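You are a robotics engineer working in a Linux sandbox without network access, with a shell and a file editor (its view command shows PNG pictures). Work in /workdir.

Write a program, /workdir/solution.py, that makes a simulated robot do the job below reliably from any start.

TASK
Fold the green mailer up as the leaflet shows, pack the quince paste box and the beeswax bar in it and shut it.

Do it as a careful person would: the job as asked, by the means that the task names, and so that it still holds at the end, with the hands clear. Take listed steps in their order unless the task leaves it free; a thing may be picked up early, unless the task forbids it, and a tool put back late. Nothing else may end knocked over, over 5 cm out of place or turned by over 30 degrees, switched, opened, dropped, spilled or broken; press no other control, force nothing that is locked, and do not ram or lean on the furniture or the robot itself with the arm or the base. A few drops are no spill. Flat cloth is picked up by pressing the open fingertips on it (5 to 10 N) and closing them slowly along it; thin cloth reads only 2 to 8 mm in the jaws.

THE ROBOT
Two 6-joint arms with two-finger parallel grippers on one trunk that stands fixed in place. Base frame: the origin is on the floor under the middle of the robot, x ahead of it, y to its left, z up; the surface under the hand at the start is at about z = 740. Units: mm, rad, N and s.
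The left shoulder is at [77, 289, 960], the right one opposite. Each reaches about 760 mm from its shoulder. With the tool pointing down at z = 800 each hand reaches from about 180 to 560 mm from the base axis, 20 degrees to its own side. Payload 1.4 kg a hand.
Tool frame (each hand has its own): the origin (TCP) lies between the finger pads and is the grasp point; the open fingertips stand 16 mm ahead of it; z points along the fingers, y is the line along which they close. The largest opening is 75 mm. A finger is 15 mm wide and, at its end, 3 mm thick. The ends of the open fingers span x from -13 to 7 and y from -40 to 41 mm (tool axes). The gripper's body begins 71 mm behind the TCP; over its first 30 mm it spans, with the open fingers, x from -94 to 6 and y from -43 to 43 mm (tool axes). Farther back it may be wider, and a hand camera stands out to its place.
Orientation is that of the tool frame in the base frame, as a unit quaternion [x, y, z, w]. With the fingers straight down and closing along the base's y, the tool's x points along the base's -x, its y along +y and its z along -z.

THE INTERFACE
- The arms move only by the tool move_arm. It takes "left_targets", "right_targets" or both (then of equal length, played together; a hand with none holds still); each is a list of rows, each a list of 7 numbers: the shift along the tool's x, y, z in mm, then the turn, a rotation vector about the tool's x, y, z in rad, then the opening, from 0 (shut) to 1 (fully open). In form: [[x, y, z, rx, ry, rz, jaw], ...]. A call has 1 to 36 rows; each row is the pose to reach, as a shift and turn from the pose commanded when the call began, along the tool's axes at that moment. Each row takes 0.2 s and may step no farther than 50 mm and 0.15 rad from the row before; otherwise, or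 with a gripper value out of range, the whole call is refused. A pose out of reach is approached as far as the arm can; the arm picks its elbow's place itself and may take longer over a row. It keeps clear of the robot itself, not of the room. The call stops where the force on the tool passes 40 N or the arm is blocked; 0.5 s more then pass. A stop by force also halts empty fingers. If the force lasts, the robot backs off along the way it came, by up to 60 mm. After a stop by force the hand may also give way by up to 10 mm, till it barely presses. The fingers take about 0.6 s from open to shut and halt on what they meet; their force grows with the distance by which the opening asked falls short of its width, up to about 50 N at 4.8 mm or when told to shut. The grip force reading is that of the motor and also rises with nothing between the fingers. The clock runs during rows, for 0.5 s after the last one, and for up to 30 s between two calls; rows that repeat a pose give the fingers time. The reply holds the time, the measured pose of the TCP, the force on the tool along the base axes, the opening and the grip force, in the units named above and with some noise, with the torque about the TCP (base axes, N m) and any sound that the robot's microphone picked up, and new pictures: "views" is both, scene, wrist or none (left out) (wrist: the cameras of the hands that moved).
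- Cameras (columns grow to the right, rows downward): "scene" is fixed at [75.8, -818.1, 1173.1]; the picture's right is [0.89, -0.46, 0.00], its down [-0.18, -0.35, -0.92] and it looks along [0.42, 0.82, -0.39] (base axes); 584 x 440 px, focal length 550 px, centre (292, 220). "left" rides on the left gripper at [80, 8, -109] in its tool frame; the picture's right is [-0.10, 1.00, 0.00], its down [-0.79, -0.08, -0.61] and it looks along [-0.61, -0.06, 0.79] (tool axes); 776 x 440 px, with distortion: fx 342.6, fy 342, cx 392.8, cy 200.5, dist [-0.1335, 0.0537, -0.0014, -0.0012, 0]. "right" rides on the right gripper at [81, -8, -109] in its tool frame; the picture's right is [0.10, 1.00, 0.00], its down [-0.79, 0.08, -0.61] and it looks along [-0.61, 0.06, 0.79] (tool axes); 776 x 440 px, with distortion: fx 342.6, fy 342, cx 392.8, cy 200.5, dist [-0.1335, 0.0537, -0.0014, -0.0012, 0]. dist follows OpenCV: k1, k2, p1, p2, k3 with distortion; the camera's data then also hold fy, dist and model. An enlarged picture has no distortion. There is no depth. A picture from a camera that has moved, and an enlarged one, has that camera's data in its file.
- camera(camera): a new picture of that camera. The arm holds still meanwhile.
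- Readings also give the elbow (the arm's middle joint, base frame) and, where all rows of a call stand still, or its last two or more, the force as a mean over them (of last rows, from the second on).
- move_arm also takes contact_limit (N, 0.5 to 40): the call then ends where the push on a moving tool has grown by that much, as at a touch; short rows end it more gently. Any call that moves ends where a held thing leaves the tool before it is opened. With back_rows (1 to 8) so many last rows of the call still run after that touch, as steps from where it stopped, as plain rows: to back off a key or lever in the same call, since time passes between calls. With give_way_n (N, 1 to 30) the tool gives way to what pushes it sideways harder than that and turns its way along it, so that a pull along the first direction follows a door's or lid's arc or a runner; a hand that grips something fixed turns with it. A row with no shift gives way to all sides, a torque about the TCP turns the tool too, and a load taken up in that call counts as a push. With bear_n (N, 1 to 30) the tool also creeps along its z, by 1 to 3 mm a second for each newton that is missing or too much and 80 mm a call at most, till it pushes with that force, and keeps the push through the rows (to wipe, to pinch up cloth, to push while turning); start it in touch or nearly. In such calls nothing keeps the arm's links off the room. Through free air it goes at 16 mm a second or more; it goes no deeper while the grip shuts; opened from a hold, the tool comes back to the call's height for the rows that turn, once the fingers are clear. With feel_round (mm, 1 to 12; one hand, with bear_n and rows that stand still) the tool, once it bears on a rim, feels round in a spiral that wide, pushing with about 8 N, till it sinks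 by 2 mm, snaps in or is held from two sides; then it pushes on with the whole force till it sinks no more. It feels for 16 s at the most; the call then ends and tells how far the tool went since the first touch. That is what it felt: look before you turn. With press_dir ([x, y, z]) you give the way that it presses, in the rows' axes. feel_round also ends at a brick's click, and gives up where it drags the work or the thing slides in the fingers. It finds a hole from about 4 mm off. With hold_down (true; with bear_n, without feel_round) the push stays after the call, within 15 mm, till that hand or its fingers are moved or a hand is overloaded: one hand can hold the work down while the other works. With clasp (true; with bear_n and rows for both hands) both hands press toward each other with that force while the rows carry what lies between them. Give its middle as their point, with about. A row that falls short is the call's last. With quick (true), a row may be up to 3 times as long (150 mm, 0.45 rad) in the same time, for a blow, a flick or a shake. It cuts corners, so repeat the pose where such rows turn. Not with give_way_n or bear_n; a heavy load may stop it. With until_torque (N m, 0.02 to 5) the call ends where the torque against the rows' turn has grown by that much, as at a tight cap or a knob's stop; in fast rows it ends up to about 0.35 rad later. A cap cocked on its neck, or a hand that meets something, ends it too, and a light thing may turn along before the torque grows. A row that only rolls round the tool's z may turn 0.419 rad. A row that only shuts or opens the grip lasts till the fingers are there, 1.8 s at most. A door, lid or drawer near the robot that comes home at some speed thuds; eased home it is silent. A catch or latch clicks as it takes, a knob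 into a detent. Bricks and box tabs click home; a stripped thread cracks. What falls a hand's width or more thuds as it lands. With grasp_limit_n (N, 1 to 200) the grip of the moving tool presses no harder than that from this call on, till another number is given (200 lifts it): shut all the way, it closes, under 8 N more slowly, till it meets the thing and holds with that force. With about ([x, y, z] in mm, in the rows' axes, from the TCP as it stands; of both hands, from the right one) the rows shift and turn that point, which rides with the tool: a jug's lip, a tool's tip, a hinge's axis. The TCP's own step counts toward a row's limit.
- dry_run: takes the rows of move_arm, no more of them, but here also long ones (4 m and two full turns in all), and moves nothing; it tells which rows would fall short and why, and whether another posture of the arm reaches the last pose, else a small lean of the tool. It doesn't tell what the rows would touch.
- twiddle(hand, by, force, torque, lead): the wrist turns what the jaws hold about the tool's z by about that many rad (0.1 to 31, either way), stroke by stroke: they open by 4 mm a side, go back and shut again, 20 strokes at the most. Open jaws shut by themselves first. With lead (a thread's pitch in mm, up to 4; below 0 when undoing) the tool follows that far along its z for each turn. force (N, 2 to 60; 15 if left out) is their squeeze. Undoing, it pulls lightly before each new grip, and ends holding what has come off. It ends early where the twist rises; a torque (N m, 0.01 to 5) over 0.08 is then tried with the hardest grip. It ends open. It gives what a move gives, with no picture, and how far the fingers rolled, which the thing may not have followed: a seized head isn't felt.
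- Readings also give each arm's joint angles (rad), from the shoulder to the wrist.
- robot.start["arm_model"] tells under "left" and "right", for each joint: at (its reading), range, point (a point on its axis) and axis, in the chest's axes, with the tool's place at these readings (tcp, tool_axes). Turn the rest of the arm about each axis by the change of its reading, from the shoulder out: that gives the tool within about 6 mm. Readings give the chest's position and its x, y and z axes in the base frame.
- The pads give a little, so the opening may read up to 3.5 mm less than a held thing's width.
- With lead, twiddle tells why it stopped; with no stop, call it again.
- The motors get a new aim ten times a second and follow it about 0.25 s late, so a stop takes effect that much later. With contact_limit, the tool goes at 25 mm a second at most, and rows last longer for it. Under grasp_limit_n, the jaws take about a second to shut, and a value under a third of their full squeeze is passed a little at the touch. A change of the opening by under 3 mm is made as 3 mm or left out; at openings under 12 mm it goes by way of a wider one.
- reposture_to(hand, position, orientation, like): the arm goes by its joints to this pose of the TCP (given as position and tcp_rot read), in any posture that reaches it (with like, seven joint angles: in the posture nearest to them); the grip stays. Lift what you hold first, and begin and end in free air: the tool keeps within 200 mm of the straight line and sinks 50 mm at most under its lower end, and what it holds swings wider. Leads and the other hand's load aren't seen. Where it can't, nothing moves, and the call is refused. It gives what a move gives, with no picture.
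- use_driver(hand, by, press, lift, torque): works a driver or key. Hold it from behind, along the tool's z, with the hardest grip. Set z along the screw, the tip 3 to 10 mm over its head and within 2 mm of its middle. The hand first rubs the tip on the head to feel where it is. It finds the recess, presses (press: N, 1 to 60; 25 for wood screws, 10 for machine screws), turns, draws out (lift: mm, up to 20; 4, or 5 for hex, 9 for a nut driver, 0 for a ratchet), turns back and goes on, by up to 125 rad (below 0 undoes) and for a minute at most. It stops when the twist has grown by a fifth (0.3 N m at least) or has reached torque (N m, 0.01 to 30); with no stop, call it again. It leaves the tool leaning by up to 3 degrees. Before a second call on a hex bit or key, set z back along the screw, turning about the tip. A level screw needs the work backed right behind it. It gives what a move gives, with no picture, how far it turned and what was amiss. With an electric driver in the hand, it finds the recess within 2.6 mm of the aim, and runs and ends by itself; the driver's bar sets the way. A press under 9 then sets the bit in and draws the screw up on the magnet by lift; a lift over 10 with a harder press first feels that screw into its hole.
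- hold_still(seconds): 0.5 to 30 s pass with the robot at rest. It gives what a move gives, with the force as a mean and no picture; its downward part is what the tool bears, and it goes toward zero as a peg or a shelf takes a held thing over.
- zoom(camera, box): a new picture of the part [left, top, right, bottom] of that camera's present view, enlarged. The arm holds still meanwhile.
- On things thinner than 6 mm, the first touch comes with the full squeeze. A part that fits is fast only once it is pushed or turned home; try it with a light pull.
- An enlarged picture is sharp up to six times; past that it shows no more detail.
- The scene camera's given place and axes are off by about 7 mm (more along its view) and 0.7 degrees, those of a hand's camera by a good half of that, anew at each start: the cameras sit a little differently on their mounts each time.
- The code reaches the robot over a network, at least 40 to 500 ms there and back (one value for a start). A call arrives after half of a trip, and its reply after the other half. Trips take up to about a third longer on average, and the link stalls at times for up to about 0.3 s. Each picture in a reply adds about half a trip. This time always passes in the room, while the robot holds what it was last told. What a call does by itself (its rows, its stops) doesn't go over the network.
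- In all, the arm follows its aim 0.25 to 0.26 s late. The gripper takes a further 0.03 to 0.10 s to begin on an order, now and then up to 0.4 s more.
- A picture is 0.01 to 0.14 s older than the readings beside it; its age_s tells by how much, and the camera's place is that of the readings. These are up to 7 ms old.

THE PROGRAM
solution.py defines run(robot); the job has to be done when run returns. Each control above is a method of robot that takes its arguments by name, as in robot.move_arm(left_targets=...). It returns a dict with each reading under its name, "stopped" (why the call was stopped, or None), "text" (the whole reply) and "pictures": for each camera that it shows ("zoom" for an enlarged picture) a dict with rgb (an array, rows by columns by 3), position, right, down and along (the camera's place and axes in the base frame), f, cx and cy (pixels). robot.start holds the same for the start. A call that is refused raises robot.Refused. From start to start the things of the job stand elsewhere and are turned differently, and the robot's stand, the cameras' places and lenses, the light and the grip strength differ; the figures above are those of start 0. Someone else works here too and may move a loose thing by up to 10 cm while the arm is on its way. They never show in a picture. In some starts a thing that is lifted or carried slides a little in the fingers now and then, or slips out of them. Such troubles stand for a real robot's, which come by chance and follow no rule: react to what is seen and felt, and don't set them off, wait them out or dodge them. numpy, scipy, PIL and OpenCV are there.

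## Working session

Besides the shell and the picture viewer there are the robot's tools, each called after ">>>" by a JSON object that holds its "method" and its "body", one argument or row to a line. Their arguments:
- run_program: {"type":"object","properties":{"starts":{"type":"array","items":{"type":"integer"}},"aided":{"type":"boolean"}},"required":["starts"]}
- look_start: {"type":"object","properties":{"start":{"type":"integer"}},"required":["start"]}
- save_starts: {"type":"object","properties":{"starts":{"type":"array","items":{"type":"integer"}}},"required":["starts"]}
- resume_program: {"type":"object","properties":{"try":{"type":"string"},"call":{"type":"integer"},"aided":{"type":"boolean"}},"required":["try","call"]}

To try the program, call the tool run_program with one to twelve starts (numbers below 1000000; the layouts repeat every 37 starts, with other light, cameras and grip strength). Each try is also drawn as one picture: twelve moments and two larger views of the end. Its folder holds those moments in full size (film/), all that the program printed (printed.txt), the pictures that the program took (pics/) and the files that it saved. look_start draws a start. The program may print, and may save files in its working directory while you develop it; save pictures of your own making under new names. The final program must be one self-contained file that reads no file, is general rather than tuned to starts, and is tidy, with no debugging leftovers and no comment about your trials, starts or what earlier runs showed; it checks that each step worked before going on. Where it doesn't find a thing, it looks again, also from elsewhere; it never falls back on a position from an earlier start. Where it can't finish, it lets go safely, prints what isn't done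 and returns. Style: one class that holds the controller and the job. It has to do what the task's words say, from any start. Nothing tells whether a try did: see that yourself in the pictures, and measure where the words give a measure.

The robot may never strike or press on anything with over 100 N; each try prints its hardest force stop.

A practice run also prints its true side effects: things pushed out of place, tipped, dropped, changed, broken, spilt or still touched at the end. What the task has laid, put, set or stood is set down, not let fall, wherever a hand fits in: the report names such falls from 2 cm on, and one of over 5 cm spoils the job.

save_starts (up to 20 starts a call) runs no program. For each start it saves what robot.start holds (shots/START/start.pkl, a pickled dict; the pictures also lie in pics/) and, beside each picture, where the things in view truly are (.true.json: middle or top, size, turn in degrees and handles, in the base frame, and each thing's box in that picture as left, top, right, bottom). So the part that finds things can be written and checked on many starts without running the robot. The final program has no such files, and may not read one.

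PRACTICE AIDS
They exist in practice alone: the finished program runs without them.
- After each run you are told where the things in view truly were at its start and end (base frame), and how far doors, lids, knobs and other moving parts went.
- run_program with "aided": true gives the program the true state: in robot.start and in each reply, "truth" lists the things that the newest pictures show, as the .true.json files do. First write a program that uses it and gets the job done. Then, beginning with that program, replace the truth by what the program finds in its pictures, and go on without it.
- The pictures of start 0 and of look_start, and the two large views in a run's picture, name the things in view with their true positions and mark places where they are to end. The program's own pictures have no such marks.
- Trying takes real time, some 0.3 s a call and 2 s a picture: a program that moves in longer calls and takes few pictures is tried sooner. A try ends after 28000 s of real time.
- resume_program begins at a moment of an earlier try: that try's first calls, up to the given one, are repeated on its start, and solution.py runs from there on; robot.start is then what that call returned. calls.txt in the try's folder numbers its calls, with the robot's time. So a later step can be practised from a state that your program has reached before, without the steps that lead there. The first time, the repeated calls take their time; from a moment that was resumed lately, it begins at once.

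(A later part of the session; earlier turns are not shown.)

>>> {"method": "run_program", "body": {
  "starts": [2],
  "aided": true
}}

```text
start 2: the program ran to its end; ended at 957 s after 639 calls; force stops 4, the hardest at 41 N; side effects: none; picture: runs/064_start2/film.png
truly, at the start (base frame, mm): green mailer middle [373.0, -18.0, 741.0], turned -157.0 degrees; quince paste box middle [354.0, 252.0, 749.0], turned -157.0 degrees; green mailer inside top [374.0, -22.0, 743.0], turned -157.0 degrees; beeswax bar middle [339.0, -413.0, 749.0], turned -126.0 degrees; green mailer front wall middle [337.0, 66.0, 741.0], turned to 0.0 degrees (shut 90.0, open 0.0); green mailer left front ear middle [449.0, 113.0, 741.0], turned to -0.0 degrees (shut 90.0, open 0.0); green mailer right front ear middle [226.0, 18.0, 741.0], turned to -0.0 degrees (shut 90.0, open 0.0); green mailer right back ear middle [296.0, -148.0, 741.0], turned to 0.0 degrees (shut 90.0, open 0.0); green mailer left outer wall middle [493.0, 34.0, 741.0], turned to -0.0 degrees (shut 90.0, open 0.0); green mailer right outer wall middle [252.0, -69.0, 741.0], turned to -0.0 degrees (shut 90.0, open 0.0); green mailer right lid wing middle [342.0, -229.0, 741.0], turned to 0.0 degrees (shut 90.0, open 0.0); green mailer right wall top middle [219.0, -83.0, 741.0], turned to -0.0 degrees (shut 90.0, open 0.0); green mailer left wall top middle [526.0, 48.0, 741.0], turned to 0.0 degrees (shut 90.0, open 0.0); green mailer back wall middle [409.0, -102.0, 741.0], turned to -0.0 degrees (shut 90.0, open 0.0); green mailer right inner wall middle [187.0, -97.0, 741.0], turned to -0.0 degrees (shut 90.0, open 0.0); green mailer lid middle [444.0, -185.0, 741.0], turned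 to -0.0 degrees (shut 90.0, open 0.0)
truly, at the end (base frame, mm): green mailer middle [415.0, -67.0, 741.0], turned -67.0 degrees; quince paste box middle [391.0, -35.0, 752.0], turned -157.0 degrees; beeswax bar middle [421.0, -90.0, 752.0], turned -157.0 degrees; green mailer right front ear middle [422.0, -167.0, 772.0], turned to 89.5 degrees (shut 90.0, open 0.0); green mailer right wall top middle [452.0, -154.0, 806.0], turned to 91.2 degrees (shut 90.0, open 0.0); green mailer right lid wing middle [443.0, -144.0, 819.0], turned to 102.0 degrees (shut 90.0, open 0.0); green mailer right outer wall middle [453.0, -157.0, 774.0], turned to 89.6 degrees (shut 90.0, open 0.0); green mailer tuck flap middle [357.0, -91.0, 885.0], turned to 1.5 degrees (shut 90.0, open 0.0); green mailer right inner wall middle [450.0, -151.0, 774.0], turned to 88.2 degrees (shut 90.0, open 0.0); green mailer front wall middle [361.0, -89.0, 774.0], turned to 90.8 degrees (shut 90.0, open 0.0); green mailer lid middle [424.0, -63.0, 838.0], turned to 55.3 degrees (shut 90.0, open 0.0); green mailer left wall top middle [378.0, 21.0, 806.0], turned to 91.6 degrees (shut 90.0, open 0.0); green mailer left outer wall middle [377.0, 24.0, 774.0], turned to 89.6 degrees (shut 90.0, open 0.0); green mailer left lid wing middle [380.0, 7.0, 819.0], turned to 102.7 degrees (shut 90.0, open 0.0); green mailer left inner wall middle [379.0, 18.0, 774.0], turned to 87.8 degrees (shut 90.0, open 0.0); green mailer back wall middle [469.0, -44.0, 774.0], turned to 91.2 degrees (shut 90.0, open 0.0)
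truly, parts that move: green mailer front wall turns from 90 (shut) to 0 (open) degrees: 0 at the start, 0 to 154.1 on the way, 90.8 at the end; green mailer left front ear turns from 90 (shut) to 0 (open) degrees: -0 at the start, -50.9 to 159.6 on the way, 89.5 at the end; green mailer right front ear turns from 90 (shut) to 0 (open) degrees: -0 at the start, -50.9 to 160.1 on the way, 89.5 at the end; green mailer right back ear turns from 90 (shut) to 0 (open) degrees: 0 at the start, -48 to 162.1 on the way, 89.5 at the end; green mailer left outer wall turns from 90 (shut) to 0 (open) degrees: -0 at the start, -0.1 to 90.5 on the way, 89.6 at the end; green mailer right outer wall turns from 90 (shut) to 0 (open) degrees: -0 at the start, -0 to 90.5 on the way, 89.6 at the end; green mailer right lid wing turns from 90 (shut) to 0 (open) degrees: 0 at the start, -1.5 to 172 on the way, 102 at the end; green mailer right wall top turns from 90 (shut) to 0 (open) degrees: -0 at the start, -0.1 to 99.2 on the way, 91.2 at the end
```

```bash
cd /workdir; cut -c1-230 runs/064_start2/log.txt | grep -v '^    at' | head -230; tail -3 runs/064_start2/printed.txt
```

```text
==== prepare  call 0 t 0.0 20:56:26
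calib [0.8, 0.75] {'left': array([-0.7,  3.3, -3.3, -0.1, -0.1, -0.2]), 'right': array([ 1.3, -1.5, -5.4, -0. ,  0.1,  0.1])} {'left': array([-0.2,  0.6, -1.2,  3.5, -2.6, -0.7,  0.1, -0.3,  1.7,  0.3,  3. ]), 'right': array([ 0.9
gauge (np.float64(0.6491302200481357), array([-10.3,  -2.8,  -1. ]))
==== park quince paste box call 16 t 15.1 20:56:51
  take l [-92, -257, 5] lag [1, 1, 0] F [1, 0, 1] open 47.8
  took quince paste box left [345.  256.1 740. ] truth [ 338.9  253.2 -156.4] 47.8
  set_down l [-274, -402, 6] lag [-1, 3, -1] F [0, 0, 0] open 47.8
==== park beeswax bar call 26 t 34.2 20:57:06
  take r [189, 354, 5] lag [1, -1, -1] F [-1, 0, 4] open 41.6
  took beeswax bar right [ 331.7 -413.6  740. ] truth [ 331.4 -411.9 -126.4] 41.6
  set_down r [95, 441, 5] lag [0, 3, -1] F [1, -1, 1] open 41.6
==== lay_out  call 36 t 51.0 20:57:23
  look01 l+r [0.89] [362, -17, -156] err [-1, -1, 0]  | 
==== drag  call 40 t 55.4 20:57:30
  drag l [-104, -100, 2] lag [-1, 0, -2] F [3, -3, 10] open 0.0
  drag r [-104, 186, 2] lag [-1, -1, -2] F [5, -2, 8] open 0.0
  drag l [-188, -28, 10] lag [-11, 7, -2] F [3, -3, 18] open 0.0
  drag r [-48, 205, 4] lag [41, -1, -3] F [-8, -1, 9] open 0.0
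  look02 l+r [0.89] [380, -5, -176] err [-1, 0, 0]  | 
==== fold_front  call 49 t 69.2 20:57:46
  look03 l+r [0.85] [383, -4, -176] err [2, 0, 0] front=2(0) | 
  <genexpr> r [29, 25, 6] lag [-1, 1, -4] F [4, 6, 17] open 0.0
  <genexpr> r [29, 25, 5] lag [-2, 1, -6] F [3, 10, 26] open 0.0
  <genexpr> r [29, 25, 5] lag [-2, 1, -7] F [3, 11, 26] open 0.0
  lean r [29, 25, 5] lag [-2, 1, -7] F [3, 11, 26] open 0.0
  pry l [31, -87, 9] lag [-3, 55, 1] F [-8, -18, 10] open 61.4
  look04 l [0.78] [383, -5, -176] err [2, -2, 0] front=4(7) | front=7
  scoop l [31, -99, 11] lag [-3, 21, 0] F [-2, -13, 9] open 38.6
  #81 traced off [2, -3, 0] tilt 0 front=147 Lfe=-28 Rfe=-28
  look05 r [0.91] [383, -7, -176] err [1, 1, -1] front=145(146) Rfe=-35(-24) Lfe=-24(-24) | front=146 Lfe=-24 Rfe=-24
==== fold_back  call 84 t 118.7 20:59:06
  pry r [25, 265, 9] lag [0, -38, 0] F [-3, 14, 5] open 61.0
  look06 r [0.68, 0.67] [382, -11, -175] err [-2, -3, 0] front=145(148) lid=17(16) tuck=2(1) | front=148 Lfe=-28 Rfe=-28 lid=16
  #101 traced off [-2, -2, 0] tilt 0 back=5 lid=54
  get_under_back r [26, 136, 4] lag [0, -1, -1] F [1, 4, 7] open 0.0
  scoop r [25, 117, 5] lag [1, -9, 0] F [1, 18, 12] open 0.0
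  !! 110 159.6 ['the left forearm leant on something, up to 7 N']
  !! 111 160.5 ['the left forearm leant on something, up to 17 N']
  !! 112 161.4 ['the left forearm leant on something, up to 16 N']
  #115 traced off [-3, -8, 1] tilt 0 front=150 Lfe=-35 Rfe=-35 Rbe=-18 back=146 lid=-26 Lbe=-18
  look07 r+l [0.88] [380, -8, -178] err [-4, -2, -1] front=148(152) back=93(91) lid=-7(-3) | Lfe=-45 Rfe=-45 Rbe=-25 back=91 lid=-3 Lbe=-25
  look08 l+r [0.79] [379, -11, -177] err [-1, -2, 0] front=92(92) back=92(90) lid=-4(-3) | front=92 Lfe=-27 Rfe=-27
==== face_robot  call 122 t 185.9 21:00:56
==== swing_home  call 122 t 185.9 21:00:56
  look09 r+l [0.65, 0.59] [383, -4, -178] err [3, 6, -1] front=90(92) back=93(90) lid=-11(-3) | 
  swing_home r [30, -60, 37] lag [0, 0, -1] F [3, 2, 1] open 2.3
  look10 l+r [0.8] [412, -1, -91] err [1, 3, 0] front=88(90) back=87(87) lid=-3(-3) | front=90 back=87
==== fold_ears  call 141 t 215.4 21:01:45
==== steady 1 24 call 141 t 215.4 21:01:45
  look11 r+l [0.78] [410, -4, -90] err [0, 0, 0] front=90(90) back=85(87) lid=0(-3) | 
  <genexpr> l [-53, -15, 4] lag [1, 1, -3] F [-5, -5, 15] open 0.0
  <genexpr> l [-53, -15, 3] lag [2, 2, -5] F [-5, -7, 22] open 0.0
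  <genexpr> l [-53, -15, 3] lag [2, 2, -6] F [-6, -7, 24] open 0.0
  lean l [-53, -15, 3] lag [2, 2, -6] F [-6, -7, 24] open 0.0
==== fold_ear 1 1 right left call 150 t 228.9 21:02:02
==== fold_ear 1 -1 right left call 160 t 244.0 21:02:29
  look12 r [0.84] [412, -7, -91] err [0, -2, 0] front=81(82) back=78(77) lid=-4(-3) Rbe=92(91) Rfe=90(90) | front=82 Rfe=90 Rbe=91 back=77
==== steady -1 24 call 173 t 263.9 21:03:04
  look13 l+r [0.76] [412, -4, -91] err [1, 1, 0] front=82(82) back=78(77) lid=-4(-3) | 
  <genexpr> r [53, -14, 6] lag [-1, 0, -3] F [4, -4, 14] open 0.0
  <genexpr> r [53, -14, 5] lag [-1, 1, -5] F [5, -7, 21] open 0.0
  <genexpr> r [52, -14, 5] lag [-1, 2, -6] F [5, -6, 24] open 0.0
  lean r [52, -14, 5] lag [-1, 2, -6] F [5, -6, 24] open 0.0
==== fold_ear -1 1 left right call 182 t 276.0 21:03:21
==== fold_ear -1 -1 left right call 192 t 291.0 21:03:46
  look14 l [0.85] [414, 1, -91] err [3, 5, 0] front=81(81) back=77(76) lid=-5(-3) Lbe=90(89) Lfe=89(90) | Lfe=90 Lbe=89
==== fold_sides  call 204 t 308.4 21:04:17
==== stand_up -1 -1 left right call 204 t 308.4 21:04:17
  stand_up l [-95, -35, 42] lag [-3, -3, -1] F [2, -2, 1] open 3.5
  stand_up l [-96, -27, 32] lag [-1, 9, -2] F [1, -4, 10] open 3.7
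==== stand_up -1 1 left right call 211 t 322.5 21:04:36
  stand_up l [-97, 38, 42] lag [-2, 0, -3] F [1, 0, 0] open 4.1
  stand_up l [-98, 26, 33] lag [-2, -8, -2] F [-1, -7, 12] open 3.5
  look15 l [0.76] [417, 6, -91] err [1, 4, 0] front=92(92) back=92(90) lid=-7(-4) | front=92 Lfe=87 back=90 Lbe=87 Lw=-2
==== fold_side -1 left right call 220 t 336.7 21:04:57
==== raise_side -1 left right call 220 t 336.7 21:04:57
  pry l [-196, -15, 6] lag [32, 1, 0] F [-11, -3, 7] open 60.5
  !! 226 350.6 ['stopped in row 2 (right hand): the force on the tool passed its limit at 40 N (the readings are from after the stop); the commanded pose is now the me']
  <genexpr> r [57, -10, 6] lag [-1, 1, -3] F [3, -5, 15] open 0.0
  <genexpr> r [56, -11, 5] lag [-1, 2, -5] F [5, -6, 21] open 0.0
  <genexpr> r [57, -11, 5] lag [-1, 2, -6] F [5, -6, 24] open 0.0
  lean r [57, -11, 5] lag [-1, 2, -6] F [5, -6, 24] open 0.0
  look16 l [0.91] [426, 0, -95] err [1, 2, -1] front=92(92) back=91(91) lid=-0(-4) Lo=-1(0) Li=6(5) | Lw=1 Li=5
  scoop l [-228, -13, -1] lag [18, 1, 0] F [-20, 1, 12] open 0.0
  raise_side l [-81, -11, 82] lag [-2, -1, -2] F [-1, 0, 8] open 0.0
  #245 raise_side off [-1, 9, 0] tilt 0 Lfe=90 Lo=90 Lr=27 Lbe=90 Li=26
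==== crease_rim -1 left right call 245 t 374.6 21:06:02
  <genexpr> l [-80, -11, 77] lag [-3, 0, -4] F [-2, -1, 10] open 0.0
  <genexpr> l [-80, -11, 69] lag [-4, 0, -6] F [0, 0, 13] open 0.0
  <genexpr> l [-77, -12, 67] lag [-6, 1, -7] F [-2, 0, 19] open 0.0
  lean l [-77, -12, 67] lag [-6, 1, -7] F [-2, 0, 19] open 0.0
  #255 traced off [-1, 9, 0] tilt 0 Lr=99 Li=57
  crease_rim r [53, -17, 7] lag [1, 3, -1] F [1, -2, 9] open 0.0
  <genexpr> r [53, -17, 6] lag [1, 3, -2] F [5, -4, 12] open 0.0
  <genexpr> r [53, -17, 6] lag [0, 4, -4] F [4, -5, 17] open 0.0
  <genexpr> r [53, -17, 5] lag [0, 4, -4] F [5, -6, 19] open 0.0
  lean r [53, -17, 5] lag [0, 4, -4] F [5, -6, 19] open 0.0
  leave_ridge l [-79, -11, 68] lag [-4, 0, -2] F [1, 2, 7] open 0.0
  look17 l [0.63, 0.61] [428, -5, -96] err [0, 3, 0] front=90(91) back=89(90) lid=1(-2) Lo=55(52) Li=30(31) | Lo=52 Lr=58 Li=31
==== roll_side -1 left right call 265 t 403.5 21:06:44
  #275 traced off [-3, 6, 2] tilt 0 Lo=89 Lr=98 back=86 Li=64
  roll_side l [-89, -7, 23] lag [-8, -3, -1] F [-5, 1, 7] open 9.7
  !! 281 429.1 ['heard: click, click']
  roll_side l [-84, -12, 70] lag [-1, 2, -1] F [-1, -2, 6] open 0.0
  roll_side l [-82, -12, 68] lag [-3, 2, -4] F [-6, -3, 11] open 0.0
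  roll_side l [-81, -12, 65] lag [-4, 2, -7] F [-9, -2, 18] open 0.0
  leave_ridge l [-82, -12, 67] lag [-3, 2, -2] F [-7, 1, 8] open 0.0
  look18 l [0.61, 0.62] [432, -6, -98] err [0, 4, -1] front=90(91) back=84(88) lid=5(-2) Lo=92(90) | Lr=93 back=88 lid=-2 Li=86
==== steady 1 26 call 288 t 441.5 21:07:50
  look19 r+l [0.84] [432, -9, -98] err [0, 1, 0] front=91(91) back=88(88) lid=-1(-2) | 
  <genexpr> l [-52, -16, 3] lag [0, 2, -3] F [-4, -6, 15] open 0.0
  <genexpr> l [-52, -16, 1] lag [0, 3, -5] F [-5, -7, 23] open 0.0
  <genexpr> l [-52, -16, 1] lag [0, 4, -6] F [-5, -7, 26] open 0.0
  lean l [-52, -16, 1] lag [0, 4, -6] F [-5, -7, 26] open 0.0
==== fold_side 1 right left call 297 t 453.7 21:08:10
==== raise_side 1 right left call 297 t 453.7 21:08:10
  pry r [199, -15, 9] lag [-35, 1, 0] F [12, -4, 7] open 61.0
  look20 r [0.85] [433, -10, -97] err [1, -1, 0] front=90(91) back=89(88) lid=-3(-2) Ro=3(2) Ri=17(17) | Ro=2 Rr=2 Ri=17
  scoop r [213, -13, 3] lag [-3, -1, 0] F [6, 3, 3] open 0.0
  raise_side r [85, -11, 77] lag [3, -4, -2] F [-1, 1, 6] open 0.0
  #319 raise_side off [0, 0, 0] tilt 0 front=91 Ro=88 Rr=58 Ri=38
==== crease_rim 1 right left call 319 t 487.0 21:09:26
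  <genexpr> r [84, -11, 76] lag [4, -4, -4] F [-1, 1, 12] open 0.0
  <genexpr> r [82, -11, 74] lag [6, -3, -6] F [0, 0, 14] open 0.0
  <genexpr> r [80, -12, 72] lag [8, -3, -7] F [0, -1, 20] open 0.0
  lean r [80, -12, 72] lag [8, -3, -7] F [0, -1, 20] open 0.0
  #329 traced off [0, 0, 0] tilt 0 Ro=90 Rr=99 Ri=42
  crease_rim l [-52, -14, 4] lag [-2, 0, -1] F [-1, -4, 6] open 0.0
  <genexpr> l [-53, -14, 3] lag [-1, 1, -2] F [-2, -4, 11] open 0.0
  <genexpr> l [-52, -15, 2] lag [-2, 1, -4] F [-4, -7, 16] open 0.0
  <genexpr> l [-52, -15, 2] lag [-2, 2, -4] F [-4, -7, 18] open 0.0
  lean l [-52, -15, 2] lag [-2, 2, -4] F [-4, -7, 18] open 0.0
  leave_ridge r [83, -11, 73] lag [5, -4, -2] F [0, 1, 8] open 0.0
  look21 r [0.85] [434, -10, -97] err [0, 0, 0] front=89(91) back=88(88) lid=-1(-2) Ro=53(52) Ri=25(21) | Ro=52 Rr=58 Ri=21
==== roll_side 1 right left call 339 t 515.8 21:10:17
  #349 traced off [-2, 0, -1] tilt 0 Ro=90 Rw=-2 Rr=99 Ri=60
  roll_side r [94, -6, 23] lag [3, -4, -1] F [10, -3, 8] open 10.8
  !! 355 540.3 ['heard: click, click']
  roll_side r [84, -13, 74] lag [1, 3, -2] F [2, -2, 6] open 0.0
  roll_side r [82, -12, 72] lag [3, 2, -4] F [6, -3, 12] open 0.0
  roll_side r [80, -13, 70] lag [5, 3, -7] F [13, -4, 20] open 0.0
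  leave_ridge r [80, -12, 71] lag [5, 2, -2] F [4, 2, 8] open 0.0
  look22 r [0.87] [437, -8, -96] err [0, 1, 0] front=89(91) back=88(89) lid=-3(-6) Ro=90(90) | Rr=93 Ri=86 lid=-6
==== pack_goods  call 362 t 552.0 21:11:29
  look23 l+r [0.91] [439, -8, -96] err [2, 1, 0] front=89(91) back=90(89) lid=-7(-6) | Rbe=90
==== swing_home  call 366 t 555.5 21:11:36
  look24 r+l [0.8] [438, -3, -97] err [1, 6, -1] front=92(91) back=89(89) lid=-6(-6) | 
  swing_home r [30, -62, 36] lag [1, 0, 0] F [-3, 2, 2] open 2.3
  look25 l+r [0.9] [410, -6, -90] err [1, 2, 0] front=89(90) back=90(89) lid=-5(-5) | 
==== pack quince paste box -30 call 385 t 580.7 21:12:16
  take l [-468, 42, 6] lag [-1, 0, 0] F [-1, 2, 3] open 47.8
  took quince paste box left [454.4 461.6 740. ] truth [447.6 455.4 180.6] 47.8
  pack l [-190, -14, 83] lag [0, 4, 7] F [-1, 0, -4] open 47.8
  look26 l+r [0.8] [410, -7, -90] err [2, 1, -1] front=87(90) back=92(89) lid=-7(-5) | 
  set_down l [-30, -5, 10] lag [1, 4, -1] F [0, 0, 1] open 47.8
  contains True [-31.3   0.1  12. ] 0 179.0
==== pack beeswax bar 30 call 405 t 610.0 21:12:58
  take r [449, 39, 7] lag [-1, 2, 2] F [-1, -1, 2] open 41.6
  took beeswax bar right [ 453.8 -456.7  740. ] truth [ 456.9 -455.5 -179.4] 41.6
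  pack r [191, -14, 84] lag [-1, 4, 6] F [-1, 0, -3] open 41.6
  look27 l+r [0.79] [411, -8, -90] err [2, 0, -1] front=90(90) back=89(89) lid=-6(-5) | 
  set_down r [31, -4, 11] lag [-1, 4, -1] F [0, -1, 4] open 41.6
  contains True [30.3  4.3 12. ] 0 179.0
==== fold_wings  call 425 t 638.0 21:13:44
==== steady -1 15 30 call 425 t 638.0 21:13:44
  look28 l+r [0.77] [410, -8, -90] err [1, 0, -1] front=89(90) back=90(89) lid=-6(-5) | 
  <genexpr> r [30, -13, 24] lag [0, 0, -2] F [2, -4, 10] open 0.0
  <genexpr> r [30, -13, 24] lag [0, 0, -3] F [3, -5, 13] open 0.0
  <genexpr> r [30, -13, 23] lag [0, 0, -4] F [3, -5, 16] open 0.0
  lean r [30, -13, 23] lag [0, 0, -4] F [3, -5, 16] open 0.0
==== fold_wing -1 right call 434 t 650.5 21:14:01
  #444 traced off [2, -1, -1] tilt 0 back=90 Lw=137
  fold_wing l [-57, 56, 140] lag [1, 1, 1] F [-3, -5, 0] open 6.4
  #447 fold_wing off [2, -1, -1] tilt 0 lid=-3 Lw=166
  <genexpr> l [-55, 56, 137] lag [-1, -2, -1] F [-1, 0, 3] open 12.7
  <genexpr> l [-54, 56, 131] lag [-2, -2, -2] F [-1, 0, 3] open 12.4
  <genexpr> l [-54, 55, 123] lag [-2, -1, -2] F [0, -1, 3] open 12.4
  lean l [-54, 55, 123] lag [-2, -1, -2] F [0, -1, 3] open 12.4
  look29 r [0.88] [408, -6, -89] err [0, 1, 0] front=89(90) back=89(90) lid=-2(-3) | 
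==== fold_wing 1 left call 453 t 673.6 21:14:54
  #463 traced off [15, -14, 14] tilt 0 Rw=11 lid=4 Lw=172
  !! 464 689.4 ['stopped in row 3 (left hand): the held thing left the tool; the commanded pose is now the measured one']
  <genexpr> l [-51, 57, 104] lag [-1, -1, -1] F [-2, -3, 4] open 12.0
  <genexpr> l [-50, 57, 102] lag [-1, -1, -2] F [-3, -1, 6] open 12.0
  <genexpr> l [-50, 56, 99] lag [-1, -1, -2] F [-2, -1, 4] open 12.0
  lean l [-50, 56, 99] lag [-1, -1, -2] F [-2, -1, 4] open 12.0
  !! 471 698.9 ['stopped in row 4 (left hand): the held thing left the tool; the commanded pose is now the measured one']
  <genexpr> l [-48, 57, 90] lag [0, 0, -1] F [-1, 0, 5] open 12.2
  <genexpr> l [-48, 57, 88] lag [1, 0, -1] F [0, -2, 6] open 12.2
  <genexpr> l [-49, 57, 84] lag [1, 0, -1] F [-1, -2, 7] open 12.2
  lean l [-49, 57, 84] lag [1, 0, -1] F [-1, -2, 7] open 12.2
  look30 r [0.83] [398, -3, -99] err [0, 1, 0] front=97(90) back=90(90) lid=-0(-0) Rw=1(1) | Rw=1 lid=0
  !! 484 720.4 ['right hand out of reach, approached as far as the arm can: row 1 (row 1: joint 6 at its end (1 is at the shoulder); short by 8.0 mm and 0.0 rad)']
  !! 485 721.8 ['right hand out of reach, approached as far as the arm can: row 1 (row 1: joint 6 at its end (1 is at the shoulder); short by 15.0 mm and 0.0 rad)']
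  #486 traced off [1, 1, 0] tilt 0 Rw=123
  !! 487 723.5 ['right hand out of reach, approached as far as the arm can: row 1 (row 1: joint 6 at its end (1 is at the shoulder); short by 12.0 mm and 0.017 rad)']
  fold_wing r [67, 53, 141] lag [0, 0, 0] F [3, -3, 2] open 4.4
  !! 489 726.8 ['right hand out of reach, approached as far as the arm can: row 1 (row 1: joint 6 at its end (1 is at the shoulder); short by 7.0 mm and 0.017 rad)']
  look31 r [0.73] [399, -2, -99] err [1, 2, 0] front=89(90) back=88(90) lid=3(-1) Rw=-134(92) | Rw=92
  !! 501 745.5 ['right hand out of reach, approached as far as the arm can: row 1 (row 1: joint 6 at its end (1 is at the shoulder); short by 8.0 mm and 0.0 rad)']
  !! 502 746.5 ['right hand out of reach, approached as far as the arm can: row 1 (row 1: joint 6 at its end (1 is at the shoulder); short by 12.0 mm and 0.017 rad)']
  #503 traced off [1, 2, 0] tilt 0 Rw=134
  !! 504 748.2 ['right hand out of reach, approached as far as the arm can: row 1 (row 1: joint 6 at its end (1 is at the shoulder); short by 10.0 mm and 0.035 rad)']
  fold_wing r [65, 54, 140] lag [0, 0, 0] F [5, -4, 2] open 5.1
  !! 505 749.6 ['right hand out of reach, approached as far as the arm can: row 1 (row 1: joint 6 at its end (1 is at the shoulder); short by 8.0 mm and 0.035 rad)']
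  #506 fold_wing off [0, 3, -1] tilt 0 Rw=165
==== crease_tuck  call 510 t 755.3 21:17:48
  !! 511 756.2 ['right hand out of reach, approached as far as the arm can: row 1 (row 1: joint 6 at its end (1 is at the shoulder); short by 6.0 mm and 0.035 rad)']
  #513 traced off [-1, -5, 2] tilt 0 lid=17 Lw=103
  crease_tuck r [57, 28, 129] lag [-1, -1, -2] F [1, -1, 4] open 10.8
  look32 l [0.78] [401, 6, -102] err [1, 3, -1] front=89(90) back=94(91) lid=14(18) tuck=2(-1) | 
  #525 traced off [15, 6, -18] tilt 0 Rw=172 lid=40
  !! 526 777.9 ['stopped in row 4 (right hand): the held thing left the tool; the commanded pose is now the measured one']
  look33 l [0.81] [380, 7, -88] err [-2, 4, -2] front=91(90) back=92(91) lid=22(22) tuck=50(1) | Rw=168 lid=22
  #530 traced off [4, -7, 1] tilt 1 Rw=160 lid=6
==== shut  call 534 t 787.6 21:18:48
==== tuck_in  call 534 t 787.6 21:18:48
  tuck_in r [90, -6, 73] lag [3, 1, -2] F [2, -1, 7] open 0.0
  <genexpr> r [89, -6, 72] lag [4, 1, -3] F [4, 0, 9] open 0.0
  <genexpr> r [87, -5, 71] lag [6, 0, -5] F [5, 0, 13] open 0.0
  <genexpr> r [86, -6, 71] lag [7, 1, -6] F [6, 0, 17] open 0.0
  lean r [86, -6, 71] lag [7, 1, -6] F [6, 0, 17] open 0.0
  look34 l [0.7] [382, 22, -89] err [5, 4, -1] front=89(90) back=93(91) lid=2(4) tuck=4(1) | Rw=103 lid=4
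  #547 traced off [5, 3, -1] tilt 0 lid=56
  #552 traced off [5, 3, -1] tilt 0 lid=66
  #554 traced off [5, 3, -1] tilt 0 lid=77
  #556 traced off [5, 3, -1] tilt 0 lid=84
  #558 traced off [5, 3, -1] tilt 0 lid=88
  #560 traced off [5, 3, -1] tilt 0 lid=86
  #562 traced off [5, 3, -1] tilt 0 lid=83
```

View /workdir/runs/064_start2/film.png

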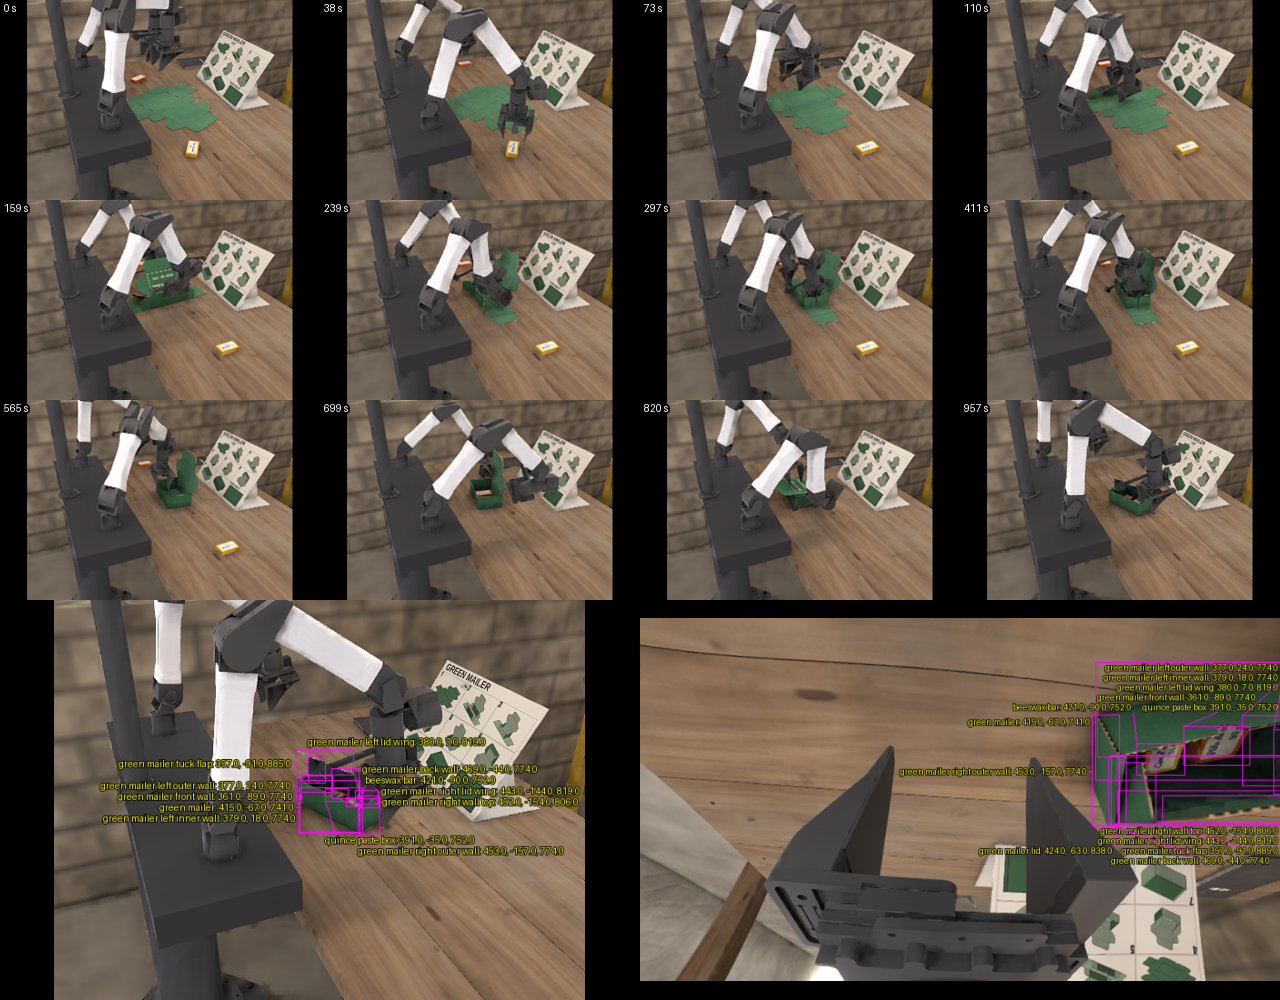

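```bash
cd /workdir; awk '/==== fold_wing -1/{f=1} f' runs/064_start2/log.txt | grep -v genexpr | cut -c1-170 | grep -v 'out of reach'; ls runs/064_start2/pics/*zoom.png | wc -l; ls runs/064_start2/pics/*zoom.png | tail -24 | xargs -n1 basename | tr '\n' ' '
```

```text
==== fold_wing -1 right call 434 t 650.5 21:14:01
    at [-111, 90, 142] err [0, 1, 3] lag [0, -1, -3] F [1, -5, 0] holder [29, -12, 23] [3, -3, 16]
    at [-123, 71, 135] err [1, 0, -4] lag [-1, -2, 1] F [-1, 4, -2] holder [29, -12, 23] [2, -3, 16]
    at [-126, 56, 138] err [0, 5, 0] lag [0, -6, 1] F [1, 7, -2] holder [29, -13, 24] [3, -3, 15]
    at [-119, 35, 139] err [-1, 0, 1] lag [1, -7, 0] F [-1, 6, -2] holder [28, -13, 24] [1, -2, 18]
    at [-103, 18, 137] err [0, -5, 0] lag [1, -3, 1] F [-2, 4, -1] holder [28, -13, 23] [1, -2, 18]
    at [-85, 16, 138] err [0, -3, 1] lag [1, 0, 0] F [-2, 3, -1] holder [28, -12, 24] [1, -2, 16]
    at [-67, 23, 140] err [1, -1, 3] lag [0, 1, -3] F [-1, -4, 0] holder [28, -12, 24] [3, -4, 17]
    at [-58, 32, 138] err [1, 0, 0] lag [0, 1, -3] F [-2, -4, 1] holder [28, -12, 23] [3, -4, 16]
  #444 traced off [2, -1, -1] tilt 0 back=90 Lw=137
  fold_wing l [-57, 56, 140] lag [1, 1, 1] F [-3, -5, 0] open 6.4
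  #447 fold_wing off [2, -1, -1] tilt 0 lid=-3 Lw=166
  lean l [-54, 55, 123] lag [-2, -1, -2] F [0, -1, 3] open 12.4
  look29 r [0.88] [408, -6, -89] err [0, 1, 0] front=89(90) back=89(90) lid=-2(-3) | 
==== fold_wing 1 left call 453 t 673.6 21:14:54
    at [111, 89, 138] err [2, 1, -1] lag [-2, -1, 1] F [2, 5, -1] holder [-52, 58, 107] [0, 1, 1]
    at [122, 70, 138] err [-1, 0, -1] lag [-1, -2, 2] F [0, 4, -1] holder [-52, 58, 107] [0, 0, 0]
    at [124, 52, 139] err [-1, 1, 0] lag [0, -3, 2] F [1, 6, -2] holder [-52, 58, 106] [-1, -2, 1]
    at [118, 34, 139] err [2, 0, 1] lag [-2, -4, 1] F [2, 4, -1] holder [-52, 58, 106] [0, -2, 1]
    at [102, 24, 138] err [0, 4, 1] lag [-2, -6, 0] F [3, 5, 0] holder [-52, 56, 106] [-2, -2, 3]
    at [84, 19, 137] err [3, 4, 0] lag [-5, -9, 0] F [7, 2, 0] holder [-53, 54, 106] [-4, -6, 2]
    at [65, 21, 137] err [-1, 2, -1] lag [-4, -11, 1] F [8, 7, 0] holder [-53, 53, 106] [-6, 1, 2]
    at [55, 24, 137] err [-2, -3, 0] lag [-3, -8, 1] F [5, 2, -1] holder [-52, 53, 106] [-5, -2, 2]
  #463 traced off [15, -14, 14] tilt 0 Rw=11 lid=4 Lw=172
  !! 464 689.4 ['stopped in row 3 (left hand): the held thing left the tool; the commanded pose is now the measured one']
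  lean l [-50, 56, 99] lag [-1, -1, -2] F [-2, -1, 4] open 12.0
    at [61, 38, 145] err [-1, 3, -2] lag [1, -3, 2] F [-1, 7, -2]
    at [85, 25, 147] err [0, 2, 0] lag [0, -6, 2] F [-1, 6, -2]
  !! 471 698.9 ['stopped in row 4 (left hand): the held thing left the tool; the commanded pose is now the measured one']
  lean l [-49, 57, 84] lag [1, 0, -1] F [-1, -2, 7] open 12.2
    at [148, 19, 149] err [-2, -4, 2] lag [0, 0, 0] F [0, 0, -1]
  look30 r [0.83] [398, -3, -99] err [0, 1, 0] front=97(90) back=90(90) lid=-0(-0) Rw=1(1) | Rw=1 lid=0
    at [109, 87, 142] err [-1, -1, 3] lag [1, 1, -3] F [1, 2, 0] holder [-56, 60, 78] [0, 0, 9]
    at [123, 71, 136] err [-1, 1, -2] lag [2, -1, -1] F [-1, 3, -2] holder [-56, 60, 78] [-1, -1, 9]
    at [125, 53, 138] err [1, 3, 0] lag [2, -4, 0] F [1, 4, -2] holder [-56, 60, 78] [-1, 0, 10]
    at [120, 36, 138] err [3, 3, 0] lag [-1, -7, -1] F [4, 2, -1] holder [-56, 59, 78] [-1, -2, 8]
    at [102, 16, 137] err [-1, -4, 0] lag [-1, -3, 0] F [3, 4, -3] holder [-56, 58, 78] [-1, 0, 8]
    at [82, 14, 138] err [-1, -3, 1] lag [0, 0, -1] F [2, 0, 0] holder [-56, 59, 78] [-1, -1, 8]
    at [75, 18, 138] err [7, -4, 1] lag [0, 0, 0] F [2, -3, 2] holder [-56, 59, 78] [0, -4, 9]
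    at [72, 25, 138] err [15, -6, 0] lag [0, 0, 0] F [2, -4, 1] holder [-56, 59, 78] [-1, -1, 8]
  #486 traced off [1, 1, 0] tilt 0 Rw=123
  fold_wing r [67, 53, 141] lag [0, 0, 0] F [3, -3, 2] open 4.4
    at [66, 35, 142] err [4, 0, -5] lag [0, 0, 0] F [1, -2, 1]
    at [85, 24, 145] err [0, 1, -2] lag [0, -1, 2] F [0, 3, -2]
    at [149, 24, 147] err [-1, 1, 1] lag [0, -1, 1] F [0, 0, 1]
  look31 r [0.73] [399, -2, -99] err [1, 2, 0] front=89(90) back=88(90) lid=3(-1) Rw=-134(92) | Rw=92
    at [109, 90, 142] err [-1, 2, 2] lag [1, -2, -2] F [1, 2, -2] holder [-55, 58, 78] [0, -1, 8]
    at [124, 70, 137] err [1, -1, -2] lag [0, -1, -1] F [1, 5, -2] holder [-55, 58, 78] [-1, -1, 9]
    at [124, 50, 139] err [0, 0, 1] lag [1, -1, -1] F [1, 3, -1] holder [-55, 58, 78] [-1, -1, 9]
    at [117, 34, 138] err [0, 0, 1] lag [1, -1, -2] F [1, -1, -1] holder [-55, 58, 78] [-1, -1, 9]
    at [101, 23, 135] err [-1, 1, -2] lag [2, -2, 0] F [0, 3, -1] holder [-55, 58, 78] [0, -1, 8]
    at [83, 19, 138] err [0, 0, 1] lag [2, -2, -1] F [1, 3, -1] holder [-55, 58, 78] [0, -2, 8]
    at [75, 21, 138] err [8, -2, 1] lag [0, 0, 0] F [2, -3, 0] holder [-55, 58, 78] [-1, -1, 8]
    at [69, 30, 139] err [12, -2, 1] lag [0, 0, 0] F [1, -5, 1] holder [-55, 58, 78] [0, 0, 10]
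  #503 traced off [1, 2, 0] tilt 0 Rw=134
  fold_wing r [65, 54, 140] lag [0, 0, 0] F [5, -4, 2] open 5.1
  #506 fold_wing off [0, 3, -1] tilt 0 Rw=165
    at [-62, 36, 120] err [0, 1, -26] lag [0, -1, 26] F [0, -2, -1]
    at [-83, 25, 132] err [2, 2, -14] lag [-2, -2, 24] F [0, 4, -2]
    at [-149, 21, 142] err [1, -2, -4] lag [-2, 1, 14] F [-2, 4, -1]
==== crease_tuck  call 510 t 755.3 21:17:48
    at [63, 52, 139] err [7, 10, 1] lag [0, 0, 0] F [1, 3, 0]
    at [57, 28, 136] err [1, 1, 2] lag [-1, -1, -2] F [0, 3, -2]
  #513 traced off [-1, -5, 2] tilt 0 lid=17 Lw=103
  crease_tuck r [57, 28, 129] lag [-1, -1, -2] F [1, -1, 4] open 10.8
  look32 l [0.78] [401, 6, -102] err [1, 3, -1] front=89(90) back=94(91) lid=14(18) tuck=2(-1) | 
    at [-20, 10, 220] err [0, 3, 2] lag [-1, -2, -2] F [1, 6, 2] holder [64, 30, 127] [-1, 0, 1]
    at [-21, -10, 206] err [-2, 5, 2] lag [0, -5, -5] F [0, 5, 2] holder [65, 28, 123] [2, -3, 2]
    at [-19, -24, 187] err [0, 2, 1] lag [-1, -6, -6] F [1, 6, 2] holder [66, 27, 122] [0, -1, 1]
    at [-17, -25, 172] err [2, 10, 5] lag [-3, -16, -12] F [0, 6, 2] holder [66, 26, 121] [1, -3, -1]
    at [-14, -26, 161] err [1, 13, 9] lag [-6, -28, -22] F [-1, 4, 8] holder [68, 23, 116] [3, -3, -2]
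    at [-14, -28, 150] err [2, 6, 8] lag [-5, -24, -22] F [-1, 2, 5] holder [67, 23, 117] [1, -2, 1]
    at [-15, -27, 147] err [0, 8, 6] lag [-4, -24, -21] F [-1, 3, 5] holder [67, 23, 117] [2, -2, 0]
  #525 traced off [15, 6, -18] tilt 0 Rw=172 lid=40
  !! 526 777.9 ['stopped in row 4 (right hand): the held thing left the tool; the commanded pose is now the measured one']
  look33 l [0.81] [380, 7, -88] err [-2, 4, -2] front=91(90) back=92(91) lid=22(22) tuck=50(1) | Rw=168 lid=22
    at [58, 38, 133] err [2, -1, -5] lag [-3, 1, 6] F [1, -3, 0]
  #530 traced off [4, -7, 1] tilt 1 Rw=160 lid=6
    at [62, 18, 135] err [0, -1, -4] lag [0, 1, 4] F [-2, 2, -1]
    at [85, 9, 140] err [0, 1, 3] lag [0, 0, 2] F [-1, 2, -2]
    at [150, 8, 137] err [0, 1, -1] lag [0, -1, 3] F [-2, -3, 0]
==== shut  call 534 t 787.6 21:18:48
==== tuck_in  call 534 t 787.6 21:18:48
  tuck_in r [90, -6, 73] lag [3, 1, -2] F [2, -1, 7] open 0.0
  lean r [86, -6, 71] lag [7, 1, -6] F [6, 0, 17] open 0.0
  look34 l [0.7] [382, 22, -89] err [5, 4, -1] front=89(90) back=93(91) lid=2(4) tuck=4(1) | Rw=103 lid=4
    at [9, 70, 217] err [0, 2, -1] lag [0, -1, 1] F [2, 5, 2] holder [100, -7, 70] [8, 1, 20]
    at [8, 12, 200] err [-2, 4, 0] lag [2, -6, 2] F [2, 4, 2] holder [100, -8, 70] [8, -1, 19]
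    at [10, -30, 174] err [0, 2, 0] lag [2, -8, 2] F [4, 6, 1] holder [100, -8, 70] [7, 0, 19]
    at [10, -55, 143] err [1, -1, 0] lag [1, -7, 2] F [1, 4, 2] holder [100, -8, 70] [8, -1, 18]
  #547 traced off [5, 3, -1] tilt 0 lid=56
    at [10, -56, 125] err [1, -4, 2] lag [0, -4, 0] F [0, 0, 2] holder [100, -8, 70] [6, 0, 20]
    at [10, -49, 114] err [1, -2, -1] lag [0, -2, 1] F [2, 2, 1] holder [100, -8, 70] [7, 0, 19]
    at [10, -42, 113] err [1, 0, 1] lag [-1, -2, 0] F [-1, -1, 1] holder [100, -8, 70] [6, 0, 19]
    at [10, -41, 113] err [0, 0, 1] lag [-2, -3, -1] F [1, 1, 2] holder [100, -8, 70] [6, -1, 20]
  #552 traced off [5, 3, -1] tilt 0 lid=66
    at [10, -47, 95] err [0, 1, 0] lag [-2, -5, -1] F [1, 1, 2] holder [100, -8, 70] [6, 0, 19]
  #554 traced off [5, 3, -1] tilt 0 lid=77
    at [10, -49, 83] err [0, 2, 1] lag [-3, -7, -2] F [1, 1, 3] holder [100, -8, 70] [5, 0, 19]
  #556 traced off [5, 3, -1] tilt 0 lid=84
    at [10, -51, 74] err [1, 2, 2] lag [-4, -10, -4] F [1, 0, 8] holder [100, -8, 70] [6, -1, 19]
  #558 traced off [5, 3, -1] tilt 0 lid=88
    at [10, -2, 88] err [1, 7, 1] lag [-2, -11, -3] F [-1, -1, 0] holder [100, -8, 70] [5, 1, 18]
  #560 traced off [5, 3, -1] tilt 0 lid=86
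    at [9, -25, 89] err [0, 4, 0] lag [-1, -12, -2] F [0, 0, 2] holder [100, -8, 70] [6, 1, 18]
  #562 traced off [5, 3, -1] tilt 0 lid=83
  tuck_in r [101, -10, 72] lag [8, 4, -2] F [1, 1, 8] open 0.0
  tuck_in l [8, -55, 72] lag [0, -9, -2] F [-3, -2, 11] open 53.8
  #566 tuck_in off [5, 2, -1] tilt 0 lid=88 tuck=7
  shut l [8, -56, 71] lag [-1, -8, -4] F [-3, -2, 18] open 53.8
  look35 l+r [0.87] [379, 23, -90] err [2, 3, 0] front=89(90) back=93(91) lid=53(71) tuck=-1(2) | lid=71 tuck=2
==== swing_home  call 574 t 856.2 21:20:48
  look36 l+r [0.8] [382, -34, -76] err [0, -4, 0] front=90(90) back=90(91) lid=73(73) | lid=73
  look37 l+r [0.77] [382, -28, -76] err [0, 2, -1] front=88(90) back=91(91) lid=56(55) | lid=55
==== swing_home  call 584 t 872.1 21:21:09
  look38 l+r [0.79] [393, -74, -63] err [0, -4, 1] front=90(90) back=91(91) lid=77(77) | lid=77
  look39 l+r [0.8] [394, -71, -64] err [1, -1, 0] front=89(90) back=90(91) lid=57(55) | lid=55
==== swing_home  call 594 t 887.3 21:21:29
  look40 l+r [0.84] [392, -72, -63] err [0, -2, 0] front=89(90) back=92(91) lid=81(82) | lid=82
    at [-27, -61, 70] err [3, 0, 0] lag [-3, 0, 0] F [-5, 0, 1]
    at [-32, -60, 57] err [-2, 1, 21] lag [-1, -1, -21] F [1, -4, 36]
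  !! 601 900.6 ['stopped in row 1 (left hand): the force on the tool passed its limit at 40 N (the readings are from after the stop); the commanded pose is now the mea']
  swing_home l [-26, -52, 67] lag [0, 0, 0] F [2, 2, 17] open 43.9
  look41 l+r [0.79] [395, -70, -64] err [0, -1, 0] front=89(91) back=90(91) lid=57(71) | lid=71
==== swing_home  call 607 t 907.2 21:22:00
  look42 l+r [0.83] [395, -70, -64] err [0, -2, 1] front=87(91) back=93(91) lid=80(82) | lid=82
    at [-28, -61, 70] err [2, 0, 0] lag [-2, 0, 0] F [-6, -1, 1]
    at [-33, -60, 57] err [-3, 1, 21] lag [1, -1, -21] F [-1, -4, 40]
  !! 614 920.5 ['stopped in row 1 (left hand): the force on the tool passed its limit at 40 N (the readings are from after the stop); the commanded pose is now the mea']
  swing_home l [-27, -55, 68] lag [0, 0, 0] F [1, 0, 13] open 33.6
  look43 l+r [0.74] [402, -67, -66] err [0, -1, 0] front=90(91) back=89(91) lid=58(72) | Ri=88 lid=72
==== swing_home  call 620 t 927.2 21:22:37
  look44 l+r [0.83] [403, -68, -66] err [-1, -3, 1] front=90(91) back=93(91) lid=81(82) | Rr=92 lid=82
    at [-29, -61, 70] err [1, 0, 0] lag [-1, 0, 0] F [-5, -2, 1]
    at [-34, -61, 57] err [-4, 0, 21] lag [3, -1, -21] F [-2, -4, 37]
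  !! 627 940.9 ['stopped in row 1 (left hand): the force on the tool passed its limit at 41 N (the readings are from after the stop); the commanded pose is now the mea']
  swing_home l [-28, -55, 67] lag [0, 0, 0] F [-3, -1, 15] open 14.5
  look45 l+r [0.77] [406, -66, -67] err [0, -1, 0] front=91(91) back=90(91) lid=57(71) | Lr=92 lid=71 Li=88
Stopped, as the mailer cannot be turned to face the robot. Not done: shut the lid.
  #639 end off [0, -1, 0] tilt 0 lid=55
27
283_zoom.png 293_zoom.png 315_zoom.png 362_zoom.png 372_zoom.png 393_zoom.png 492_zoom.png 496_zoom.png 512_zoom.png 536_zoom.png 554_zoom.png 557_zoom.png 564_zoom.png 576_zoom.png 582_zoom.png 599_zoom.png 604_zoom.png 606_zoom.png 608_zoom.png 610_zoom.png 613_zoom.png 615_zoom.png 619_zoom.png 694_zoom.png 
```

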